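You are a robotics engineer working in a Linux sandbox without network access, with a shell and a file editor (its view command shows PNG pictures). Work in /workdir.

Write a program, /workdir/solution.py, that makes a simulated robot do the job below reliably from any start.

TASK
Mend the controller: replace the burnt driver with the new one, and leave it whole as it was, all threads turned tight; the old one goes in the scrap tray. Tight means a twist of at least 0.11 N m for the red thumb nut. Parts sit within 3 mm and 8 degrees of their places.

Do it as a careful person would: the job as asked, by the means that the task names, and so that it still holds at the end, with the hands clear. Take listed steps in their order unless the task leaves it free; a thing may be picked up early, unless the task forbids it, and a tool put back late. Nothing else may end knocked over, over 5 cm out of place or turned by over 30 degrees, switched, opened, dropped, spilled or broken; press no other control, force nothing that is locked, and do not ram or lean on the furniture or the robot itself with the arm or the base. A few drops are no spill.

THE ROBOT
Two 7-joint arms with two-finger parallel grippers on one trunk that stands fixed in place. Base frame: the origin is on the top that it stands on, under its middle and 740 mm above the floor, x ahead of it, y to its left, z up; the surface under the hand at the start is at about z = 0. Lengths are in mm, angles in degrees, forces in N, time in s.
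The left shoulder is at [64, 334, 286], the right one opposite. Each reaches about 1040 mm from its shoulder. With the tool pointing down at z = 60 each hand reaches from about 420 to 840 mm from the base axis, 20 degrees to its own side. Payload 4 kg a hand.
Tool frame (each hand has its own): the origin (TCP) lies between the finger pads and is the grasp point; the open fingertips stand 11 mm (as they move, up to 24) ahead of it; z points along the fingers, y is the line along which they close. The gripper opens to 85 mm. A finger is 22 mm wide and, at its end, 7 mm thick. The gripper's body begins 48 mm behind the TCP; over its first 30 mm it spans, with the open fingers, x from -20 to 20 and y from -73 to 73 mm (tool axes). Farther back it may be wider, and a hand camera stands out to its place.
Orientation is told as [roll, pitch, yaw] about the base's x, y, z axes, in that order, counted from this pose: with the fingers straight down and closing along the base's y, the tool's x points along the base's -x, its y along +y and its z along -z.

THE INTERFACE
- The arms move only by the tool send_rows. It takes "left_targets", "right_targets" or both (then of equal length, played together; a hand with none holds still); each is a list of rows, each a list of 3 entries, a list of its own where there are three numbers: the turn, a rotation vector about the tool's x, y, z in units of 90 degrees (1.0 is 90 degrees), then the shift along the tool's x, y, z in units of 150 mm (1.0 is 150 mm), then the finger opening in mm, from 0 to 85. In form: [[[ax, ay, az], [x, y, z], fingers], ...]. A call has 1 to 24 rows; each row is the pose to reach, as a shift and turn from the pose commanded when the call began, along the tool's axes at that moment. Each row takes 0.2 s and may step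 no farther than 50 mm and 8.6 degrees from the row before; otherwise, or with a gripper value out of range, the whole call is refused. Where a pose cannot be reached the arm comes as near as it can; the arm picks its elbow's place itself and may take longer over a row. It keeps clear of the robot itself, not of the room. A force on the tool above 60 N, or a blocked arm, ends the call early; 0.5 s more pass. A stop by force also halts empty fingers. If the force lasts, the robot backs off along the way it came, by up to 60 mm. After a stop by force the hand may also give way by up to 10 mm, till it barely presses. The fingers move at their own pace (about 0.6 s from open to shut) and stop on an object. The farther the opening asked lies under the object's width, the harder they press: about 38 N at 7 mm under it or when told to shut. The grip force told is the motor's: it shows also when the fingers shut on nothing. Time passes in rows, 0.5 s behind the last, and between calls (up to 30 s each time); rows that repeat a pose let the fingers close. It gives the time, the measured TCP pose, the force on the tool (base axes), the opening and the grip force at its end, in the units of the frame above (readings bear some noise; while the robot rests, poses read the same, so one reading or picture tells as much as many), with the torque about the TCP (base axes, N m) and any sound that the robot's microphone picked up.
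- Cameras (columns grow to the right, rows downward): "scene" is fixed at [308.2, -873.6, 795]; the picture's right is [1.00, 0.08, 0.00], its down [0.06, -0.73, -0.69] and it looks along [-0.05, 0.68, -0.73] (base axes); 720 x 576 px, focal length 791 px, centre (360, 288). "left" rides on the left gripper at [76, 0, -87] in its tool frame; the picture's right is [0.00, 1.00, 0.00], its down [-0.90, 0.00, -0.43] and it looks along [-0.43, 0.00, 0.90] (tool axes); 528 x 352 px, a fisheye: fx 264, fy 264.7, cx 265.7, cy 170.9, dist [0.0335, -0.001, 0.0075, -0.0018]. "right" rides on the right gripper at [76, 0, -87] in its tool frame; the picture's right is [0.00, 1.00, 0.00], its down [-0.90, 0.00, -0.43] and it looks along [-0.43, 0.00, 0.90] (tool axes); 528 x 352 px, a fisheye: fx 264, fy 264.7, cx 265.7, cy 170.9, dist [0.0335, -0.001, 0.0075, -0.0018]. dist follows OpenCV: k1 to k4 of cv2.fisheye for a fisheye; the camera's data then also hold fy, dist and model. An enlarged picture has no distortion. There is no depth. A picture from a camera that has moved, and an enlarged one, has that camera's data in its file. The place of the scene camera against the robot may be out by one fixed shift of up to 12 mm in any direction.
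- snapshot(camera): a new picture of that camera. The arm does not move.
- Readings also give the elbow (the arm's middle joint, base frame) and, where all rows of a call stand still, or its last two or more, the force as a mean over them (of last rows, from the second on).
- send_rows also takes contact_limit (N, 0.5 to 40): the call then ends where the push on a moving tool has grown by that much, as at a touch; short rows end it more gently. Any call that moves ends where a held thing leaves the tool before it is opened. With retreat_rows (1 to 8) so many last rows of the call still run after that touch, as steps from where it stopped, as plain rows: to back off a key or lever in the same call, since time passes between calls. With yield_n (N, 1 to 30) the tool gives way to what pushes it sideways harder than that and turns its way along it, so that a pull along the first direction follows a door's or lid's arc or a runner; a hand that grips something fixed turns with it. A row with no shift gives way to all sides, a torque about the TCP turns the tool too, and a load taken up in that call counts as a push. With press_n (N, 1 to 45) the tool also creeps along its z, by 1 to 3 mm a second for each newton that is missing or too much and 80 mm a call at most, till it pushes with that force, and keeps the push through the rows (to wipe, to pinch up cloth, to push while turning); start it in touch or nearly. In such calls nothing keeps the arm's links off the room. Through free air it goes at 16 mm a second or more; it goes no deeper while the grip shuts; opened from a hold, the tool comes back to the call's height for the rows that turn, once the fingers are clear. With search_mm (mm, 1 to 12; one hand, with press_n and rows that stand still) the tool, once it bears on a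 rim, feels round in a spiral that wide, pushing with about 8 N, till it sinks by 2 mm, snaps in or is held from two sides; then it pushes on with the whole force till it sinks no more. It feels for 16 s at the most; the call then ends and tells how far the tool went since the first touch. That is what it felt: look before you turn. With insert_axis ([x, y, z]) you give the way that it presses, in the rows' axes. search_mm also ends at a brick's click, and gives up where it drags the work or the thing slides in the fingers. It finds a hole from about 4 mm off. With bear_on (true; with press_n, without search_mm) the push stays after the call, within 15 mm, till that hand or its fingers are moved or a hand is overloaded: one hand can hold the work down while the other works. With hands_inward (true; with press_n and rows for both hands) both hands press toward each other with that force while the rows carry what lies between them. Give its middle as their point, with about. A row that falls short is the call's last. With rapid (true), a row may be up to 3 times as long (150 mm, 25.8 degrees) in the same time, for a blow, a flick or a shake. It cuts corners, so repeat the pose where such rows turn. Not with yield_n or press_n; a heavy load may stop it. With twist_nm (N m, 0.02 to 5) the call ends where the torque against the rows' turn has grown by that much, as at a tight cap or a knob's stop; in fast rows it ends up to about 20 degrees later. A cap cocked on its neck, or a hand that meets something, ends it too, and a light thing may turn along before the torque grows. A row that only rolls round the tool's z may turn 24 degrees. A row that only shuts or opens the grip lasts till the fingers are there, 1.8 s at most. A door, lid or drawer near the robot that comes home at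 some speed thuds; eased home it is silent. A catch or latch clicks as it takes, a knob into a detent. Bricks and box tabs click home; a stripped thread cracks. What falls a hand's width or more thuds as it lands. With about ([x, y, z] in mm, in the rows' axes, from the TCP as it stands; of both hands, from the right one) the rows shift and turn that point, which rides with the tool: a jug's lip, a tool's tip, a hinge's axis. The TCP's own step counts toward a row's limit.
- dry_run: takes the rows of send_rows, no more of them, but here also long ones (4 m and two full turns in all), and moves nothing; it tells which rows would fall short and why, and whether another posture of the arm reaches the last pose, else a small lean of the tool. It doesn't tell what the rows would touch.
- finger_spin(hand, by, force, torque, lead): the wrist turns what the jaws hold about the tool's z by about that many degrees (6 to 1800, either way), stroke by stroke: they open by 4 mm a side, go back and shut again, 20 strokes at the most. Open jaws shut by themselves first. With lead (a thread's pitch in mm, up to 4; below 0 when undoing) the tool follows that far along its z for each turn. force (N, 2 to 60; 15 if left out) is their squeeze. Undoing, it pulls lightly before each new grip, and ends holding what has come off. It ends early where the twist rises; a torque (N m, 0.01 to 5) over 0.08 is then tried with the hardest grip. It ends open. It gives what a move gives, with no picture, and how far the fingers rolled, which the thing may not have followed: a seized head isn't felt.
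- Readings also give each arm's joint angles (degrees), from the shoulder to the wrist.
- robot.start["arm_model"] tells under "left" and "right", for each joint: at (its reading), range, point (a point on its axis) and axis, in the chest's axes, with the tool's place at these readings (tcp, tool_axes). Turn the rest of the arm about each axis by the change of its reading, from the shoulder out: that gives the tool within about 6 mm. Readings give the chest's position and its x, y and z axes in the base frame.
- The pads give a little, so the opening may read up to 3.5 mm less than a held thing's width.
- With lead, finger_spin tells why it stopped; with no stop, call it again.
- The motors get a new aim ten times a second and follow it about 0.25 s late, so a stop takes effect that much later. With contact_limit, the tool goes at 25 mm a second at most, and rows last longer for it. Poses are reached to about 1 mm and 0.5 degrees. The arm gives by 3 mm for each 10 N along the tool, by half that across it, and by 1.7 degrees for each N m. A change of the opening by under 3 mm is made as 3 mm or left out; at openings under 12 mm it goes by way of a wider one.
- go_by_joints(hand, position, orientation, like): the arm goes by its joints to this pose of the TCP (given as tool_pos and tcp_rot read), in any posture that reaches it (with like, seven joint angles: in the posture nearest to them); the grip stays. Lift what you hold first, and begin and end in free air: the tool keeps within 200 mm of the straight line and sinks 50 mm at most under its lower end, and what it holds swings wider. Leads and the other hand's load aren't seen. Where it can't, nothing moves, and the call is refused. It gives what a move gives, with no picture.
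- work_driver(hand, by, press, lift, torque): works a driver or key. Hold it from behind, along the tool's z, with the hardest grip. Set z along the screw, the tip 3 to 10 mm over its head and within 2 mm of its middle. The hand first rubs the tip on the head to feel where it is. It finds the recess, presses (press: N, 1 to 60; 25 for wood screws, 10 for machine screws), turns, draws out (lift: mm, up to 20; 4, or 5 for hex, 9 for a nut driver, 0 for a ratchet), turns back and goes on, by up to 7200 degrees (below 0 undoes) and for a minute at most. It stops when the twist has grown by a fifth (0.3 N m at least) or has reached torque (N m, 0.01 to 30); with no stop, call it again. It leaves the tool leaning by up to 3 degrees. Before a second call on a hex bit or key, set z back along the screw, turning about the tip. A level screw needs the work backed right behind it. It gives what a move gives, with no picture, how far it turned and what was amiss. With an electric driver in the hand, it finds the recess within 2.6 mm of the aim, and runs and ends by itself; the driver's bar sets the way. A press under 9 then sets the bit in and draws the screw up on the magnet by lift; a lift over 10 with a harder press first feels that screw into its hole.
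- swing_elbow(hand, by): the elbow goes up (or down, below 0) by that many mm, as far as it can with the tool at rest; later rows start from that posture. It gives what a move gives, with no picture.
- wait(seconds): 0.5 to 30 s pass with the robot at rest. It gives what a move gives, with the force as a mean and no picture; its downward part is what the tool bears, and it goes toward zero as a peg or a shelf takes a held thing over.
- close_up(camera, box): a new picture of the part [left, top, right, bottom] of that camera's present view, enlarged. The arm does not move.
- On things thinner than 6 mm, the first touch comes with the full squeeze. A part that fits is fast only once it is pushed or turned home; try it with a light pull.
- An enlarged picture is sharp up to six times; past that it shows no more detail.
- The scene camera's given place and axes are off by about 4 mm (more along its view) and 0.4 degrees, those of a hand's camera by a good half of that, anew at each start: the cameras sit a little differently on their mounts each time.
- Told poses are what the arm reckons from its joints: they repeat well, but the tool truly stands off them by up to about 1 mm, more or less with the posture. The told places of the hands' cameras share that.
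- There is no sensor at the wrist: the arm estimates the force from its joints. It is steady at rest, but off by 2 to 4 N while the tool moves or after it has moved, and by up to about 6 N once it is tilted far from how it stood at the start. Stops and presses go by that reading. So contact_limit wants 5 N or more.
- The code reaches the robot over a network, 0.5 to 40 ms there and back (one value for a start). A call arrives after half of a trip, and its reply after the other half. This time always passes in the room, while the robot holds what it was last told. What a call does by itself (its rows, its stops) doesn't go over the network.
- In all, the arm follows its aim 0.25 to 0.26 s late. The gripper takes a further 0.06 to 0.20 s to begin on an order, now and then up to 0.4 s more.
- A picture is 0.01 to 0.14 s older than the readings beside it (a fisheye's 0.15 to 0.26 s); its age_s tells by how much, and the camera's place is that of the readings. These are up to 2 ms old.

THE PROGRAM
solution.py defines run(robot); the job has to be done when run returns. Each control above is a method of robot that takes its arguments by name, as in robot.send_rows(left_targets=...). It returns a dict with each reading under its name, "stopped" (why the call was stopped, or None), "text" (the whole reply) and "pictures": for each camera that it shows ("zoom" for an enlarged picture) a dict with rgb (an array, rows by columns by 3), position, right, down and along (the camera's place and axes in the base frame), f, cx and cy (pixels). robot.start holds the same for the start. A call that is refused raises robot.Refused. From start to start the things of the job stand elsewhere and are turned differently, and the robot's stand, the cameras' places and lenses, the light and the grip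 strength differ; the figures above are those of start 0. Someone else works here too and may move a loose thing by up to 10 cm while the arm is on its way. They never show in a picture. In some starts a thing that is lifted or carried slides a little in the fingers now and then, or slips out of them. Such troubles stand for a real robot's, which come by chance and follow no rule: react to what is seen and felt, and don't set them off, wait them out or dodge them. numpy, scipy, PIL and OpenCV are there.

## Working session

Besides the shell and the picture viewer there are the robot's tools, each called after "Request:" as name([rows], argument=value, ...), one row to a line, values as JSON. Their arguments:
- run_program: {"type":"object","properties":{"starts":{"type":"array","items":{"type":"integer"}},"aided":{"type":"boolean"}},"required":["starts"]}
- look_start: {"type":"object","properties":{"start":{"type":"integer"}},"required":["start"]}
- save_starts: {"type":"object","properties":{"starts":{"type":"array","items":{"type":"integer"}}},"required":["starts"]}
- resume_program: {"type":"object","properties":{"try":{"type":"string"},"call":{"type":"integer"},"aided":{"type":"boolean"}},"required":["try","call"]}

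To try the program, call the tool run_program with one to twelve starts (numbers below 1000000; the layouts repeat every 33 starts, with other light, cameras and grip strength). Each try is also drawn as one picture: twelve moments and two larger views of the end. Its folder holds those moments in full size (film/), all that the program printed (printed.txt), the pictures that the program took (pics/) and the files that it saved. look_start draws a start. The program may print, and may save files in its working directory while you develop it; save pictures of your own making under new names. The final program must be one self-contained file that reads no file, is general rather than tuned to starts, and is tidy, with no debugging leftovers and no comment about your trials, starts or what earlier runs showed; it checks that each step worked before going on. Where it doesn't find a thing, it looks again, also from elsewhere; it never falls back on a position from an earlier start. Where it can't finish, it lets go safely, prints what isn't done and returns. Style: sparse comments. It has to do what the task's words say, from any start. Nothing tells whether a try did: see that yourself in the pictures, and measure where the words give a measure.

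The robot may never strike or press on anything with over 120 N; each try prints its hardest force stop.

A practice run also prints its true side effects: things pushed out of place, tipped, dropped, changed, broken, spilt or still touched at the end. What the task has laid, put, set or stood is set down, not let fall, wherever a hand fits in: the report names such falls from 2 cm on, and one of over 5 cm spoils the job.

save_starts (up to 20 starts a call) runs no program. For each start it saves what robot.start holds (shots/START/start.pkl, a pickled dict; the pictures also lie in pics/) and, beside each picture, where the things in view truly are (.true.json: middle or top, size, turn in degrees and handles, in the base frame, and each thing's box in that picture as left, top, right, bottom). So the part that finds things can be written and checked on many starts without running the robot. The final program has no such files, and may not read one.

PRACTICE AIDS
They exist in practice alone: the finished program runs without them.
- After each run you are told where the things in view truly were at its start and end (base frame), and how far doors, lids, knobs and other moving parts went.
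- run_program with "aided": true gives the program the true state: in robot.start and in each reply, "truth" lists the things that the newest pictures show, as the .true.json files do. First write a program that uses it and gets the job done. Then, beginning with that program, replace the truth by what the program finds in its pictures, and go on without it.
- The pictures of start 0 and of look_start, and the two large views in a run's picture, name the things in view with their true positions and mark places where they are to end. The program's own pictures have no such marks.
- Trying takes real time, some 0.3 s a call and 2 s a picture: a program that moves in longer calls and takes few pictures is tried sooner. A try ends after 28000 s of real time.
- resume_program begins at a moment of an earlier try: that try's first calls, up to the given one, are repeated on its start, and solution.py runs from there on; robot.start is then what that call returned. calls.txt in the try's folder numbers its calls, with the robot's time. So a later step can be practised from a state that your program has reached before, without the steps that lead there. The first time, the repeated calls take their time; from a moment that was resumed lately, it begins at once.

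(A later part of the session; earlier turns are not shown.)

```bash
cd /workdir && cat src/5_room.py src/6_sight.py src/8_rescue.py
```

```text
TRAVEL_HEIGHT, REST_HEIGHT = 110.0, 370.0
VIA_LIMITS = (-165, 200, TRAVEL_HEIGHT, -155, -60), (165, 760, 450, 155, 60)
CELL = 6
BALL = np.vstack([drum(0, 0, 0, 1, 10), drum(0, 0, (-0.7, 0.7), 0.7, 8), UP, -UP])
CAMERA_POST = np.vstack([chain((-10, 0, 115), (-150, 0, 725), 23, 26), chain((-100, 0, 790), (-160, 0, 780), 65, 2),
                         chain((-85, 14, 95), (52, 14, 95), 18, 9), chain((-85, -14, 95), (52, -14, 95), 18, 9),
                         chain((0, 0, 15), (0, 0, 55), 46, 3)])
LEAFLET_FACE = on_leaflet(lattice(np.linspace(-202, 202, 9), np.linspace(20, 280, 6)))


def outside(*depths):
    """Distance from a convex body, given how far beyond each of its faces a point lies."""
    depths = np.stack(depths, -1)
    return length(np.maximum(depths, 0)) + np.minimum(depths.max(-1), 0)


def gap_between(balls, others):
    low, high = balls[..., :3].min((0, 1)) - 200, balls[..., :3].max((0, 1)) + 200
    gap = np.full(len(balls), 200.0)
    for other in others[((others[:, :3] > low) & (others[:, :3] < high)).all(1)]:
        gap = np.minimum(gap, (length(balls[..., :3] - other[:3]) - balls[..., 3]).min(1) - other[3])
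    return gap


class Room:
    """What stands round the arms: where the table is bare and where a hand may go."""

    def __init__(self, arms, things):
        self.arms, self.things = arms, things
        self.fixed = np.vstack([CAMERA_POST] + [arm.foot for arm in arms])
        self.cells = floor_grid((150, 0), 900, CELL)
        self.table, self.bare, self.seen = (np.zeros(self.cells.shape[:2], bool) for _ in range(3))
        self.visited = np.vstack([self.fixed] + [arm.balls() for arm in arms])
        self.leaflet = self.walls = self.rim = None
        self.random = np.random.default_rng(0)

    def partner(self, arm):
        return self.arms[arm is self.arms[0]]

    def mask_robot(self, view, viewer=None):
        for ball in np.vstack([self.fixed] + [arm.balls() for arm in self.arms if arm is not viewer]):
            if view.camera.inverse()(ball[:3])[2] > ball[3]:
                view.hide(ball[:3] + ball[3] * BALL)
        return view

    def note(self, view):
        """Adds a wide view to the map of the table."""
        vote = votes([view], "table", self.cells)
        vote[length(self.cells - view.camera.p) > 3 * view.camera.p[2]] = 0
        self.seen |= vote != 0
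        self.table |= cv2.morphologyEx((vote > 0.3).astype(np.uint8), cv2.MORPH_OPEN, np.ones((3, 3))) > 0
        self.bare = self.table & (vote > -0.6)
        _, labels, stats, _ = cv2.connectedComponentsWithStats(self.table.astype(np.uint8))
        wide = self.cells[self.table & (stats[labels, cv2.CC_STAT_AREA] > 150)]
        feet = [arm.shoulder for arm in self.arms] + [np.zeros(3)]
        self.rim = cv2.convexHull(np.vstack([wide, *feet])[:, :2].astype(np.float32))[:, 0]
        self.place_walls()

    def place_walls(self):
        """A wall may stand anywhere behind the leaflet, beyond the table seen so far."""
        angles = np.arange(0, 360, 15) if self.leaflet is None else self.leaflet.yaw + 90 + np.arange(-21, 22, 3)
        normals = heading(angles)
        reached = (self.visited[:, :3] @ normals.T + self.visited[:, 3:] + 15).max(0)
        self.walls = normals, np.maximum((self.rim @ normals[:, :2].T).max(0), reached)

    def on_table(self, point, margin=0):
        return cv2.pointPolygonTest(self.rim, (float(point[0]), float(point[1])), True) > margin

    def bareness(self, points, mover):
        """How far the table is bare round each point."""
        free = self.bare.copy() if mover.held else self.table | mover.covers(self.cells, 25)
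        for thing in self.things:
            if thing is not mover and thing.frame is not None and not thing.fitted:
                free &= ~thing.covers(self.cells, 12)
        index = np.clip(np.rint((points - self.cells[0, 0]) / CELL).astype(int), 0, len(free) - 1)
        return CELL * cv2.distanceTransform(free.astype(np.uint8), cv2.DIST_L2, 5)[index[..., 0], index[..., 1]]

    def clearance(self, arm, stances, opening, load=None, lean=8.0, swing=25.0, others=False, beside=None, slack=0):
        """The room left round the arm at each stance; below zero it cannot go there."""
        stances = np.atleast_2d(stances)
        hand, links, whole = arm.balls_at(stances, opening, load, swing)
        partner = self.partner(arm)
        points, radii = whole[..., :3], whole[..., 3]
        gaps = [(lean + slack - arm.posture(stances)[1]) * 8, 2 * arm.joint_room(stances),
                gap_between(hand, self.fixed), gap_between(links, CAMERA_POST),
                gap_between(whole, partner.foot) - 15 + slack,
                ((self.walls[1] - points @ self.walls[0].T).min(-1) - radii).min(1) - 10]
        if self.leaflet is None:
            gaps.append((points[..., 2] - radii).min(1) - 280)
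        else:
            x, y, z = np.moveaxis(self.leaflet.inverse()(points), -1, 0)
            slant = np.maximum.reduce([(-96 - y + 0.53 * z) / 1.132, (y - 100 + 0.19 * z) / 1.018, z - 268])
            gaps.append((outside(np.abs(x) - 210, slant) - radii).min(1) - 10)
        if others:
            # The robot keeps its arms apart by itself, so a near miss counts for little.
            gap = gap_between(whole, partner.balls()) - 10
            gaps.append(np.maximum(gap, gap / 8))
        for thing in self.things if beside else ():
            if thing is not beside and thing.frame is not None:
                depths = np.abs(thing.frame.inverse()(hand[..., :3]) - thing.size * UP / 2) - thing.size / 2
                gap = (outside(*np.moveaxis(depths, -1, 0)) - hand[..., 3]).min(1) + 3
                gaps.append(np.where(thing.covers(stances[:, :3]), np.inf, gap))
        return np.min(gaps, 0)

    def route(self, arm, goal, opening):
        """Stances, a row apart, that lead round the arm's foot and over the work to the goal."""
        if self.clearance(arm, goal, opening, arm.load, slack=15) < -8:
            raise Trouble(f"the {arm.side} arm has no room there")
        first, last = arm.polar(arm.stance), arm.polar(goal)
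        ends = self.clearance(arm, [arm.stance, goal], opening, arm.load, others=True)

        def lifted(polar, z):
            return np.array([*polar[:2], max(polar[2], z), *polar[3:]])

        def rows(vias):
            corners = [first, lifted(first, TRAVEL_HEIGHT), *vias, lifted(last, TRAVEL_HEIGHT), last]
            path = [first[None]]
            for a, b in zip(corners, corners[1:]):
                turn, out, up, twist, pitch = b - a
                travel = length(np.array([np.radians(turn) * max(a[1], b[1]), out, up]))
                n = int(np.ceil(max(travel / 36, np.hypot(turn + twist, pitch) / 7.2, abs(twist) / 11) - 0.01))
                path.append(np.linspace(a, b, n + 1)[1:])
            return arm.unpolar(np.vstack(path))

        def judged(vias):
            """How much room the way lacks in all, and the least that it has."""
            fine = np.repeat(rows(vias), 2, 0)
            room = self.clearance(arm, (fine[1:] + fine[:-1]) / 2, opening, arm.load, others=True)
            count = np.arange(len(room))
            wanted = np.minimum(12, np.minimum(ends[0] + count, ends[1] + count[::-1])) - 2
            return length(np.maximum(wanted - room, 0)), room.min(), vias

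        a, b = lifted(first, TRAVEL_HEIGHT), lifted(last, TRAVEL_HEIGHT)
        plans = [np.linspace(a, b, 5)[1:4]] + [np.linspace(lifted(a, z), lifted(b, z), 3) for z in (200, REST_HEIGHT)]
        for mix in itertools.product((0, 1), (0, 1), (0, 1), (0, 0.5, 1), (0.5,)):
            via = a + (b - a) * mix
            plans.append(np.array([(a + via) / 2, via, (via + b) / 2]))
        for z, early, late in itertools.product((200, REST_HEIGHT), (-25, 0, 25), (-25, 0, 25)):
            vias = np.linspace(lifted(a, z), lifted(b, z), 4)
            vias[:, :2] = (a[0] + early, a[1]), (a[0] + early, 230), (b[0] + late, 230), (b[0] + late, b[1])
            plans.append(vias)
        plans.sort(key=lambda vias: len(rows(vias)))
        best = judged(plans.pop(0))
        for count in range(600):
            lack, least, vias = best
            if lack == 0 or count > 200 and least > min(3, ends.min()):
                break
            nudge = self.random.normal(size=(self.random.choice((1, len(vias))), 5)) * (15, 80, 60, 50, 5)
            nudge *= self.random.random() * (self.random.random(nudge.shape) < 0.4) * 2
            vias = plans.pop(0) if plans else np.clip(vias + nudge, *VIA_LIMITS)
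            best = min(best, judged(vias), key=lambda result: result[0])
        if best[1] < min(0, ends.min()) - 3:
            raise Trouble(f"the {arm.side} arm has no clear way there")
        return rows(best[2])[1:]

    def lookouts(self, arm, points):
        """Stances from which the hand's camera sees these points, with the share that each sees."""
        polars = self.random.uniform((-150, 200, 210, -140, 0), (150, 640, 360, 140, 0), (2500, 5))
        stances = arm.unpolar(polars)
        stances = stances[length(stances[:, None, :2] - points[:, :2]).min(1) < 260][:500]
        if len(stances):
            stances = stances[self.clearance(arm, stances, 85, lean=4) > 25]
        shares = []
        for stance in stances:
            camera = level(*stance[:4]) @ arm.mount
            pixels = arm.lens.pixels(camera.inverse()(points)) / arm.lens.size
            rays, balls = points - camera.p, self.fixed[:, :3] - camera.p
            nearest = rays[:, None] * np.clip(rays @ balls.T / length(rays)[:, None] ** 2, 0, 1)[..., None]
            unblocked = (length(nearest - balls) > self.fixed[:, 3] + 8).all(1)
            inside = ((pixels > (0.12, 0.05)) & (pixels < (0.88, 0.58))).all(1)
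            shares.append((unblocked * inside * ramp(length(rays), 1100, 300)).mean())
        return stances, np.array(shares)
class Sight:
    """Finds things: roughly from afar, and exactly from near with a hand's camera."""

    def __init__(self, robot):
        self.robot = robot
        self.arms = [Arm(robot, "left"), Arm(robot, "right")]
        self.controller, self.hood, self.tray = Controller(), Hood(), Tray()
        self.nuts = [Nut(-STUD_X), Nut(STUD_X)]
        self.spare, self.burnt = Driver("new driver", "purple"), Driver("burnt driver", "dark")
        self.things = [self.controller, self.hood, self.tray, self.spare, self.burnt, *self.nuts]
        self.room = Room(self.arms, self.things)
        self.scene_shift = np.zeros(3)

    def scene_view(self):
        view = View(self.robot.snapshot(camera="scene")["pictures"]["scene"])
        view.camera = view.camera.shifted(self.scene_shift)
        self.room.note(self.room.mask_robot(view))
        return view

    def hand_view(self, arm):
        view = self.room.mask_robot(arm.picture(), arm)
        if arm.load:
            view.hide((arm.frame @ arm.load.held)(arm.load.box(4)))
        self.room.note(view)
        return view

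    def calibrate(self, arm):
        """Places a hand's camera by where it sees the finger pads."""
        parts = finger_parts(arm.fingers(22))
        view = arm.picture(arm.frame(lattice(-11, (-23, 23), (-4, 31))), border=14)
        view.clear[:] = 1
        fits = [fit(view, parts, arm.frame @ Frame(start), (3, 3, 4, 0, 0, 0), (2.5, 1.5, 1, 0.6, 0.4))
                for start in lattice((-2.5, 2.5), (-3, 0, 3), 0)]
        frame, share = max(fits, key=lambda result: result[1])
        if share > 0.75:
            arm.mount, arm.calibrated = frame.inverse() @ view.camera, True

    def lookalikes(self, thing):
        """What else might be taken for the thing, as convex bodies."""
        bodies = [frame(thing.box(5)) for frame in thing.decoys]
        if self.room.leaflet and thing.pattern is not CLOSED_PATTERN:
            bodies.append(self.room.leaflet(LEAFLET_FACE))
        for other in self.things:
            if thing.colour and other.colour == thing.colour and other is not thing and other.frame and not other.held:
                bodies.append(other.frame(other.box(2)))
        if isinstance(thing, Driver) and self.controller.pattern is OPEN_PATTERN:
            bodies += [self.controller.frame(thing.box(3) + (x, 0, DRIVER_SEAT)) for x in self.controller.filled]
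        return bodies

    def spot(self, thing, views, span, least=0.5):
        """The thing's rough frame within span of its last place, or None."""
        last, others = thing.frame or level(150, 0), self.lookalikes(thing)
        if thing.pattern:
            turn = thing.period / 2 if span > 40 else 16
            views = [view.without(others) for view in views]
            found, score = match(views, thing.pattern, last.p, span, last.yaw + np.arange(-turn, turn + 1, 8))
            if thing.pattern is not OPEN_PATTERN:
                found = level(*found.p, last.yaw + wrap(found.yaw - last.yaw, 180))
            return found if score > least else None
        places = []
        for view in views:
            for place, area in blobs(view, thing.colour, last.p[2] + thing.middle[2]):
                pixel = tuple(view.project(place))
                sized = (90 if thing.astray else 130) < area < 900
                if sized and length(place[:2] - last.p[:2]) < span and self.room.on_table(place):
                    if all(cv2.pointPolygonTest(view.outline(body), pixel, False) < 0 for body in others):
                        places.append(level(*place[:2], last.p[2], last.yaw))
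            if places:
                return min(places, key=lambda frame: apart(frame, last))
        return None

    def measure(self, thing, arm, doubt=15, either_way=False):
        """Measures a thing that stands near its last place; tells whether it does."""
        view = arm.picture(thing.frame(thing.box() * (1, 1, 0.9) + np.sign(thing.box()) * (doubt, doubt, 0)))
        if arm.load:
            view.hide((arm.frame @ arm.load.held)(arm.load.box(2)))
        guesses = [thing.frame]
        if rough := self.spot(thing, [view], 40, least=0.2):
            turned = [rough @ level(0, 0, 0, turn) for turn in range(0, 360, 20)]
            guesses += turned if isinstance(thing, Driver) else round_about(rough, 4)
        if either_way:
            guesses += [guess @ level(0, 0, 0, 180) for guess in guesses]
        freedom = (5, 5, 1.5, 0.3, 0.3, 10) if thing.pattern else (5, 5, 0.05, 0, 0, 10)
        frame, share = best_fit(view, thing, guesses, freedom)
        if share > thing.likeness:
            thing.frame = level(*frame.p[:2], thing.frame.p[2], frame.yaw if thing.period else thing.frame.yaw)
        return share > thing.likeness

    def measure_held(self, arm, resting_at=None, view=None):
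        """Measures how the load sits in the fingers; tells whether that could be seen.

        One picture hardly shows depth, so either the load rests at a known height or it may only have sagged.
        """
        thing = arm.load
        guess, freedom = arm.frame @ thing.held, (0.5, 0.4, 4, 0.3, 1.5, 1)
        if resting_at is not None:
            guess, freedom = guess.shifted((resting_at - guess.p[2]) * UP), (3, 1, 0.05, 0.3, 0.5, 1)
        if thing is self.hood:
            freedom = (3, 1, 4, 0.5, 4, 1)
        view = view or arm.picture(guess(thing.box(6)))
        frame, share = fit(view, thing.parts_in(view, guess), guess,
                           np.kron(np.eye(2), arm.frame.R) * freedom, (6, 4, 2.5, 1.5, 0.8, 0.6))
        if share > 0.55:
            thing.held = arm.frame.inverse() @ frame
        return share > 0.55

    def find_stud(self, arm, seat):
        """A stud hardly shows against the hood, but the dark gap round it does."""
        view = arm.picture(seat(lattice((-15, 15), (-15, 15), 0)))
        hole, score = sweep([view], STUD_GAP_PATTERN, seat.p, 6, 0.2, [arm.frame.yaw])
        return hole.p if score > 0.3 else seat.p

    def measure_both(self, arm, points, resting_at=None):
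        """Measures the load and the controller in one picture, so that the arm's own errors drop out."""
        controller, view = self.controller, arm.picture(points)
        self.measure_held(arm, resting_at, view)
        view.hide((arm.frame @ arm.load.held)(arm.load.box(1.5)))
        frame, share = best_fit(view, controller, round_about(controller.frame, 4),
                                (2, 2, 0.3, 0, 0, 0.7), (2.5, 1.5, 0.8, 0.6), enough=0.6)
        if share > 0.25:
            controller.frame = level(*frame.p[:2], 0, frame.yaw)
PITCH_RANGE = (-42, 50)
FINGERTIPS = lattice((-11, 11), 0, -4)


class Rescue(Hands):
    """Picks up a part that has fallen, however it lies, and stands it upright on bare table."""

    def inspect(self, thing):
        """Looks from above and from aslant to find how high the thing lies, then how it is turned."""
        rough, views, sightings = thing.frame, [], []
        arm, stances = self.viewpoints(self.arms, rough.p, [[(76, 0), (-45, 0)]])
        for stance in stances:
            self.move(arm, stance, 85)
            views.append(arm.picture(np.vstack([level(*rough.p[:2], z)(thing.box(12)) for z in (0, 56)])))
        for z in range(0, 64, 8):
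            thing.frame = level(*rough.p[:2], z, rough.yaw)
            above, aslant = (self.spot(thing, [view], 60, least=0.2) for view in views)
            if above:
                sightings.append((apart(above, aslant) if aslant else 12 + z, above))
        thing.frame = rough
        frame, share = lie_of(thing, views, min(sightings, key=lambda one: one[0])[1]) if sightings else (None, 0)
        if share < 0.4:
            arm.failed.append(stances[0])
            raise Trouble(f"the {thing.name} cannot be made out")
        thing.frame = frame

    def seek(self, thing):
        """Finds a fallen thing, passing over what only looks like it."""
        thing.decoys = []
        for _ in range(4):
            thing.frame = level(*thing.frame.p[:2], 0, thing.frame.yaw)
            self.locate(thing, min(self.arms, key=lambda arm: apart(arm.frame, thing.frame)))
            try:
                return self.inspect(thing)
            except Trouble:
                thing.decoys.append(thing.frame)
        raise Trouble(f"the {thing.name} cannot be made out")

    def pick_fallen(self, thing, goals=None):
        """Grips a thing as it lies, so that it will be set down more upright unless it is bound for goals."""
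        choices = []
        for arm in self.arms:
            useless = self.onward(arm, thing, self.grips(thing), goals).max() <= 0
            for stance, pitch in tipped_grips(thing):
                room = self.rate(arm, thing, stance[None])[0]
                if pitch == stance[4] or room > 4 and goals is None:
                    cost = self.effort(arm, stance[None])[0] / 3 + 15 * useless + 25 * (pitch == stance[4])
                    choices.append((min(room, 18) - cost, arm, stance, pitch))
        _, arm, stance, pitch = max(choices, key=lambda choice: choice[0])
        width = np.ptp(thing.frame(thing.corners) @ heading(stance[3] + 90))
        self.hover(arm, stance, min(width + 16, 85), height=1.5 * thing.size[2] + 15)
        self.descend(arm, thing, stance, thing.size[2] + 9)
        self.grasp(arm, thing, min(width, thing.size[1]) - 5)
        self.lift(arm)
        # From here on the load counts as upright at the final pitch, with its foot at the lowest point.
        upright = Frame(thing.held(thing.middle), spin((0, -pitch, 0)))
        lowest = upright.inverse()(np.vstack([thing.held(thing.corners), FINGERTIPS]))[:, 2].min()
        thing.held = upright @ Frame(lowest * UP)
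        return arm

    def retrieve(self, thing):
        flips = [(arm, lattice(0, 0, 12, yaw, PITCH_RANGE)) for arm in self.arms for yaw in (0, 180)]
        for _ in range(8):
            self.seek(thing)
            frame = thing.frame
            others = [other for other in self.things if other is not thing and other.frame]
            free = not any(other.covers(frame.p) or thing.covers(other.frame.p) for other in others)
            if free and frame.tilt < 4 and frame.p[2] < 5:
                thing.frame, thing.astray, thing.decoys = level(*frame.p[:2], 0, frame.yaw), False, []
                return
            self.put_aside(self.pick_fallen(thing), flips if frame.tilt > 35 else None)
        raise Trouble(f"the {thing.name} cannot be stood up again")


def lie_of(thing, views, place):
    """Tries every way that a thing can lie on a place; gives the best frame and its share in the first view."""
    flat = place.p[2] == 0 and not thing.pattern
    lean, results = 0 if flat else 6, []
    for tip, yaw in itertools.product(thing.tips, thing.yaws):
        R = spin((place.yaw + yaw) * UP) @ spin(tip)
        guess = Frame(place.p - (*(R @ thing.middle)[:2], (thing.corners @ R[2]).min()), R)
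        first, share = fit(views[0], thing.parts_in(views[0], guess), guess, (4, 4, 0.05, lean, lean, 10))
        second, more = fit(views[1], thing.parts_in(views[1], first), first, (0.5, 0.5, 3, lean, lean, 2))
        score = share + more + cover(views[0], thing, first) + cover(views[1], thing, second)
        results.append((score, first if flat else second, share))
    return max(results, key=lambda result: result[0])[1:]


def tipped_grips(thing):
    """Stances that grip a thing as it lies, each with a pitch of the hand at which it can rest again."""
    frame = thing.frame
    centre, floor = frame(thing.middle), max(frame(thing.corners)[:, 2].min(), 0)
    across = heading(np.array(thing.grip_axes)) @ frame.R.T
    for axis in across[np.abs(across[:, 2]) < np.abs(across[:, 2]).min() + 0.1]:
        yaw = bearing(axis) - 90
        tipped = np.degrees(np.arctan2(frame.R[:, 2] @ heading(yaw), frame.R[2, 2]))
        for turn in (0, -tipped, tipped) if abs(tipped) > 170 else (0, tipped):
            pitch = np.clip(turn if abs(turn) < 30 else turn * 0.56, *PITCH_RANGE)
            sine, cosine = np.sin(np.radians(pitch)), np.cos(np.radians(pitch))
            x, y, z = centre - 4.5 * sine * heading(yaw) - 4 * cosine * UP
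            lowest = floor + 1.2 + 4 * cosine + 11 * abs(sine)
            final = np.clip(pitch - turn, *PITCH_RANGE)
            top = (spin((final - pitch) * heading(yaw + 90)) @ frame.R)[2]
            if turn == 0 or top[2] > 0.7 or (spin(thing.tips)[:, 2] @ top).max() > 0.93:
                yield np.array([x, y, max(z, lowest), yaw, pitch]), final
```

```bash
cd /workdir && cat src/7_hands.py
```

```text
HOVER = 36.0


def place_of(frame):
    return np.array([*frame.p, frame.yaw])


def holding_stances(places, grips):
    """The hand's stances for grips (stances in a thing's frame) on it at places (x, y, z, yaw)."""
    places, grips = np.atleast_2d(places), np.atleast_2d(grips)
    out = grips[:, :1] * heading(places[:, 3]) + grips[:, 1:2] * heading(places[:, 3] + 90) + grips[:, 2:3] * UP
    return np.column_stack([places[:, :3] + out, places[:, 3] + grips[:, 3], 0 * places[:, 3] + grips[:, 4]])


def turned_places(points, step=15):
    return np.array([(*point, yaw) for point in np.atleast_2d(points) for yaw in range(0, 360, step)])


class Hands(Sight):
    """Moves the arms about, picks things up and sets them down."""

    def travel(self, arm, goal, order=None):
        goal = np.array(goal, float)
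        order = arm.order if order is None else order
        opening = max(order, arm.read("opening"))
        for _ in range(4):
            target = arm.frame_at(goal)
            if apart(arm.frame, target) < 12 and length(rotvec_of(target.R @ arm.frame.R.T)) < 12:
                stopped = arm.line(target, order=order)
            else:
                stopped = self.follow(arm, self.room.route(arm, goal, opening), order)
            self.check_hold(arm)
            if length(arm.read("wrist_force")) > 18 or "force" in (stopped or ""):
                arm.rise(HOVER)
                break
            arm.raise_elbow(10 if stopped else 22)
            arm.settle(0.3)
            if length(arm.frame.p - target.p) < 3 and length(rotvec_of(target.R @ arm.frame.R.T)) < 2:
                return
        raise Trouble(f"the {arm.side} arm does not get there")

    def follow(self, arm, path, order):
        """Plays a route in pieces, so that the elbow can be raised between them."""
        turning = np.abs(np.diff(arm.polar(np.vstack([arm.stance, path])), axis=0) * (1, 0, 0, 1, 1.5)).max(1).sum()
        pieces = int(max(np.ceil(turning / 70), np.ceil(len(path) / 24)))
        for k, piece in enumerate(np.array_split(path, pieces)):
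            if k:
                arm.raise_elbow()
            frames = arm.spaced([arm.frame_at(stance) for stance in piece])
            for first in range(0, len(frames), 24):
                part = frames[first:first + 24]
                high = np.maximum.accumulate([frame.p[2] > TRAVEL_HEIGHT - 5 for frame in part])
                if stopped := arm.send(part, [order if clear else arm.order for clear in high]):
                    return stopped
            arm.settle(0.3)
        return None

    def rest(self, arm, taken):
        """Puts an arm up where it is clear of these spheres, without passing a wall or the camera's post."""
        now = arm.polar(arm.stance)
        turns = np.arange(-150, 151, 10)
        polars = np.array([now] + [(turn, radius, REST_HEIGHT, np.clip(now[3], -140, 140), 0)
                                   for turn in turns for radius in (260, 350, 440, 530)])
        stances = arm.unpolar(polars)
        hand, links, _ = arm.balls_at(stances, 85)
        room = self.room.clearance(arm, stances, 85, others=True)
        gap = np.minimum(gap_between(links, taken), 100)
        scores = gap_between(hand, taken) + gap + 6 * np.minimum(np.minimum(room, gap), 30)
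        scores -= 0.6 * np.abs(polars[:, 0] - now[0]) + 0.1 * np.abs(polars[:, 1] - 350) + 1000 * (room < 0)
        for barred in turns[self.room.clearance(arm, stances[1:], 85).reshape(len(turns), -1).max(1) < 5]:
            scores -= 400 * ((polars[:, 0] - barred) * (now[0] - barred) < 0)
        scores[0] += 45 if now[2] > REST_HEIGHT - 20 else -np.inf
        for _ in range(5):
            try:
                if scores.argmax():
                    self.travel(arm, stances[scores.argmax()])
                return
            except Trouble:
                scores -= 1000 * (np.abs(polars[:, 0] - polars[scores.argmax(), 0]) < 35)
        raise Trouble(f"the {arm.side} arm cannot get out of the way")

    def move(self, arm, goal, order=None):
        """Travels to a stance, after sending the other arm away from the route and the work."""
        way = arm.unpolar(np.linspace(arm.polar(arm.stance), arm.polar(goal), 10))
        way[:, 2] = np.maximum(way[:, 2], TRAVEL_HEIGHT)
        work = [(*thing.frame.p[:2], z, 90) for thing in self.things if thing.frame for z in (150, 350)]
        self.rest(self.room.partner(arm), np.vstack([*arm.balls_at(way, 85)[2], *work]))
        if not arm.calibrated and not arm.load and arm.frame.p[2] > TRAVEL_HEIGHT - 15:
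            self.calibrate(arm)
        self.travel(arm, goal, order)

    def effort(self, arm, stances):
        """About how many seconds it takes to get there."""
        change = np.abs(arm.polar(stances) - arm.polar(arm.stance))
        partner_at_work = self.room.partner(arm).frame.p[2] < REST_HEIGHT - 20
        return change[:, 0] / 30 + change[:, 3] / 25 + length(change[:, 1:3]) / 180 + 6 * partner_at_work

    def scout(self, points):
        """Takes a hand's camera to where it sees most of these points."""
        points = points[::len(points) // 80 + 1]
        choices = []
        for arm in [arm for arm in self.arms if arm.load] or self.arms:
            stances, shares = self.room.lookouts(arm, points)
            if len(stances):
                scores = shares - 0.012 * self.effort(arm, stances)
                choices.append((scores.max(), arm, stances[scores.argmax()]))
        if not choices:
            raise Trouble("no hand can get a view there")
        _, arm, stance = max(choices, key=lambda choice: choice[0])
        self.move(arm, stance)
        return self.hand_view(arm)

    def viewpoints(self, arms, point, tours, yaw=None):
        """An arm and the stances of one tour, a list of offsets from the point along the hand's axes."""
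        choices = []
        for arm, tour in itertools.product(arms, tours):
            stances = [holding_stances(turned_places(point * (1, 1, 0)), (*xy, TRAVEL_HEIGHT, 0, 0)) for xy in tour]
            room = np.min([self.room.clearance(arm, one, 85, arm.load, lean=5) for one in stances], 0)
            cost = self.effort(arm, stances[0]) + 10 * arm.has_failed(stances[0])
            cost += 0 if yaw is None else np.abs(wrap(stances[0][:, 3] - yaw)) / 12
            choices += zip(np.minimum(room, 15) - cost, itertools.repeat(arm), zip(*stances))
        return max(choices, key=lambda choice: choice[0])[1:]

    def locate(self, thing, arm=None):
        """Looks for a thing round its last place, then from elsewhere, then all over the table."""
        room = self.room
        room.seen[:] = False
        if arm and arm.frame.p[2] < TRAVEL_HEIGHT - 5:
            self.travel(arm, np.r_[arm.stance[:2], TRAVEL_HEIGHT, arm.stance[3:]])
        views = ([self.hand_view(arm)] if arm else []) + [self.scene_view()]
        centre = (thing.frame or self.controller.frame or level(200, 0)).p * (1, 1, 0)
        for span in (150, 150, 300, 300, 450, 450, 600, 600) if thing.frame else (350, 350, 450, 450, 600, 600):
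            if found := self.spot(thing, views, span + 100 if thing.frame else 750):
                thing.frame = found
                return
            near = length(room.cells - centre) < span
            unseen = [cell for cell in room.cells[near & ~room.seen][::5] if room.on_table(cell, 20)]
            views = [self.scout(np.vstack(unseen + [room.cells[near][::60]]))]
        raise Trouble(f"the {thing.name} is nowhere to be seen")

    def rate(self, arm, thing, stances, slack=0):
        """The room for working at these stances, coming from above."""
        beside = thing if stances[:, 2].max() < 30 else None
        lifted = np.column_stack([stances[:, :2], np.full(len(stances), TRAVEL_HEIGHT), stances[:, 3:]])
        low = self.room.clearance(arm, stances, thing.opening, thing, lean=2.5, beside=beside, slack=slack)
        high = self.room.clearance(arm, lifted, thing.opening, thing, slack=slack)
        return np.minimum(low, high) - 30 * arm.has_failed(stances)

    def grips(self, thing, pitches=(0,), yaws=None):
        x, y, z = thing.handle
        return np.array([(x, y, z + 0.13 * abs(pitch), yaw, pitch)
                         for yaw in yaws or thing.grip_yaws for pitch in pitches])

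    def onward(self, arm, thing, grips, goals):
        """For each grip, the most room that it leaves at any of the goals for this arm."""
        if goals is None:
            return np.full(len(grips), np.inf)
        if arm not in goals:
            return np.full(len(grips), -np.inf)
        return np.array([self.rate(arm, thing, holding_stances(goals[arm], grip)).max() for grip in grips])

    def choose_grip(self, thing, goals):
        """An arm and a grip for the thing, and whether they also serve at its goal."""
        loose = thing.frame.p[2] < 8
        yaws = range(0, 360, 90) if loose and isinstance(thing, Driver) else None
        leaning = self.grips(thing, range(-24, 25, 3) if loose else range(-6, 7, 2), yaws)
        for grips, ends, slack in ((self.grips(thing), goals, 0), *((leaning, None, slack) for slack in (0, 7, 15))):
            stances = holding_stances(place_of(thing.frame), grips)
            choices = []
            for arm in self.arms:
                room = np.minimum(self.rate(arm, thing, stances, slack), self.onward(arm, thing, grips, ends))
                scores = np.minimum(room, 18) - self.effort(arm, stances) - 0.8 * np.abs(grips[:, 4])
                choices += [(score, arm, grip) for score, grip, gap in zip(scores, grips, room) if gap > 0]
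            if choices:
                return *max(choices, key=lambda choice: choice[0])[1:], ends is goals
        raise Trouble(f"neither hand can get at the {thing.name}")

    def hover(self, arm, stance, order=None, height=HOVER):
        try:
            self.move(arm, stance + (0, 0, height, 0, 0), order)
        except Trouble:
            arm.failed.append(stance)
            raise

    def approach(self, thing, choose):
        """Brings an open hand over the thing, until it is seen to be right under it."""
        for _ in range(7):
            arm, grip, *more = choose()
            expected, stance = thing.frame, holding_stances(place_of(thing.frame), grip)[0]
            self.hover(arm, stance, thing.opening)
            if not self.measure(thing, arm):
                self.find_again(thing, arm)
                if apart(thing.frame, expected) < 12:
                    arm.failed.append(stance)
                    if not thing.fitted:
                        thing.astray = True
                        break
            elif apart(thing.frame, expected) < 6 and abs(wrap(thing.frame.yaw - expected.yaw)) < 8:
                return arm, grip, *more
        raise Trouble(f"the {thing.name} cannot be made out")

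    def find_again(self, thing, arm):
        sought, before = self.controller if thing.fitted else thing, self.controller.frame
        self.locate(sought, arm)
        self.carry_fitted(self.controller.frame @ before.inverse())

    def carry_fitted(self, motion):
        """What sits on the controller moves with it."""
        for thing in self.things:
            if thing.fitted:
                thing.frame = motion @ thing.frame

    def descend(self, arm, thing, stance, start):
        target = arm.frame_at(stance)
        stopped = arm.line(target.shifted(start * UP)) or arm.line(target, 4, contact_limit=9)
        if arm.frame.p[2] > target.p[2] + 2:
            arm.failed.append(stance)
            arm.rise(HOVER)
            raise Trouble(f"the fingers {'met something at' if stopped else 'do not reach'} the {thing.name}")

    def go_down_to(self, arm, thing, grip):
        self.descend(arm, thing, holding_stances(place_of(thing.frame), grip)[0], thing.size[2] - grip[2] + 9)

    def grasp(self, arm, thing, squeeze=None):
        opening = arm.order
        arm.fingers(squeeze or thing.squeeze)
        if not arm.grips(thing):
            arm.fingers(opening)
            arm.rise(HOVER)
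            raise Trouble(f"the fingers missed the {thing.name}")
        arm.load, thing.held = thing, arm.frame.inverse() @ thing.frame
        if thing is not self.burnt and not thing.astray:
            self.measure_held(arm, resting_at=thing.frame.p[2])

    def check_hold(self, arm):
        thing = arm.load
        if thing and not arm.grips(thing):
            fallen = arm.frame @ thing.held
            thing.frame, thing.held, thing.astray, arm.load = level(*fallen.p[:2], 0, fallen.yaw), None, True, None
            raise Trouble(f"the {thing.name} slipped out")

    def fetch(self, thing, goals):
        """Gets the thing into a hand that can take it to one of the goals, by way of the table if need be."""
        for _ in range(4):
            arm, grip, serves = self.approach(thing, lambda: self.choose_grip(thing, goals))
            self.go_down_to(arm, thing, grip)
            self.grasp(arm, thing)
            self.lift(arm)
            if serves:
                return arm
            self.put_aside(arm, self.takers(thing, goals))
        raise Trouble(f"the {thing.name} cannot be brought to its place")

    def lift(self, arm):
        thing = arm.load
        if thing.frame.p[2] > 8 and arm.rise(24, 3, contact_limit=30) and arm.grips(thing):
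            self.let_go(arm, thing.frame)
            raise Trouble(f"the {thing.name} does not come loose")
        self.check_hold(arm)

    def bare_places(self, arm, thing):
        """Places (x, y, z, yaw) in the arm's reach where the thing can stand, and how inconvenient each is."""
        points = self.room.cells[::3, ::3].reshape(-1, 3)
        points = points[(self.room.bareness(points, thing) > 40) & (np.abs(arm.radius(points) - 475) < 260)]
        points = points[np.argsort(length(points - self.controller.frame.p))]
        places = turned_places(np.vstack([points[:300], points[300::4]]), 20).reshape(-1, 4)
        spare = np.min([self.room.bareness(places[:, :3] + x * heading(places[:, 3]), thing) - radius
                        for x, radius in thing.footprint], 0)
        if not (spare > 0).any():
            raise Trouble(f"there is no room for the {thing.name}")
        cost = length(places[:, :3] - self.controller.frame.p) / 15 - np.minimum(spare, 20) / 2.5
        for foot in (0, *(one.shoulder[:2] for one in self.arms)):
            cost += 10 * ramp(length(places[:, :2] - foot), 240, 140)
        return places[spare > 0], cost[spare > 0]

    def takers(self, thing, goals):
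        """The arms and grips with which the thing can be taken on to the goals."""
        grips = self.grips(thing)
        return [(arm, [grip]) for arm in self.arms
                for grip in grips[self.onward(arm, thing, grips, goals) > 0][::len(grips) // 4 or 1]]

    def put_aside(self, arm, takers=None):
        """Sets the load down on bare table; with takers, where one of them has room for all its grips."""
        thing = arm.load
        self.scene_view()
        places, cost = self.bare_places(arm, thing)
        stances = holding_stances(places, stance_of(thing.held.inverse()))
        room = self.rate(arm, thing, stances)
        if takers is not None:
            rooms = [np.min([self.rate(taker, thing, holding_stances(places, grip)) for grip in grips], 0)
                     for taker, grips in takers]
            room = np.minimum(room, np.max(rooms or [0 * room], 0))
        if room.max() <= 0:
            raise Trouble(f"there is no room for the {thing.name}")
        best = np.where(room > 0, np.minimum(room, 20) - cost - self.effort(arm, stances), -np.inf).argmax()
        self.set_down(arm, level(*places[best]))

    def holding_at(self, arm, frame):
        """The hand's stance that puts its load at this frame."""
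        return stance_of(frame @ arm.load.held.inverse())

    def lower(self, arm, frame, start=12.0, force=6.0, beyond=4.0, step=1.5):
        """Eases the load down to a frame until it bears; gives how far above that it stopped."""
        target = arm.frame_at(self.holding_at(arm, frame))
        arm.line(target.shifted(start * UP))
        self.check_hold(arm)
        arm.line(target.shifted(-beyond * UP), step, contact_limit=force)
        self.check_hold(arm)
        return arm.measured().p[2] - target.p[2]

    def set_down(self, arm, frame):
        stance = self.holding_at(arm, frame)
        self.hover(arm, stance, height=16)
        sag = arm.load.size[2] - arm.load.handle[2]
        if not -6 < self.lower(arm, frame, beyond=10) < sag + 6:
            arm.failed.append(stance)
            arm.rise(HOVER)
            raise Trouble(f"the {arm.load.name} finds no footing there")
        self.let_go(arm, frame)

    def let_go(self, arm, frame):
        thing = arm.load
        arm.fingers(max(thing.opening, arm.read("opening") + 12))
        thing.frame, thing.held, arm.load = frame, None, None
        arm.rise(HOVER, 18)
        arm.settle()
```

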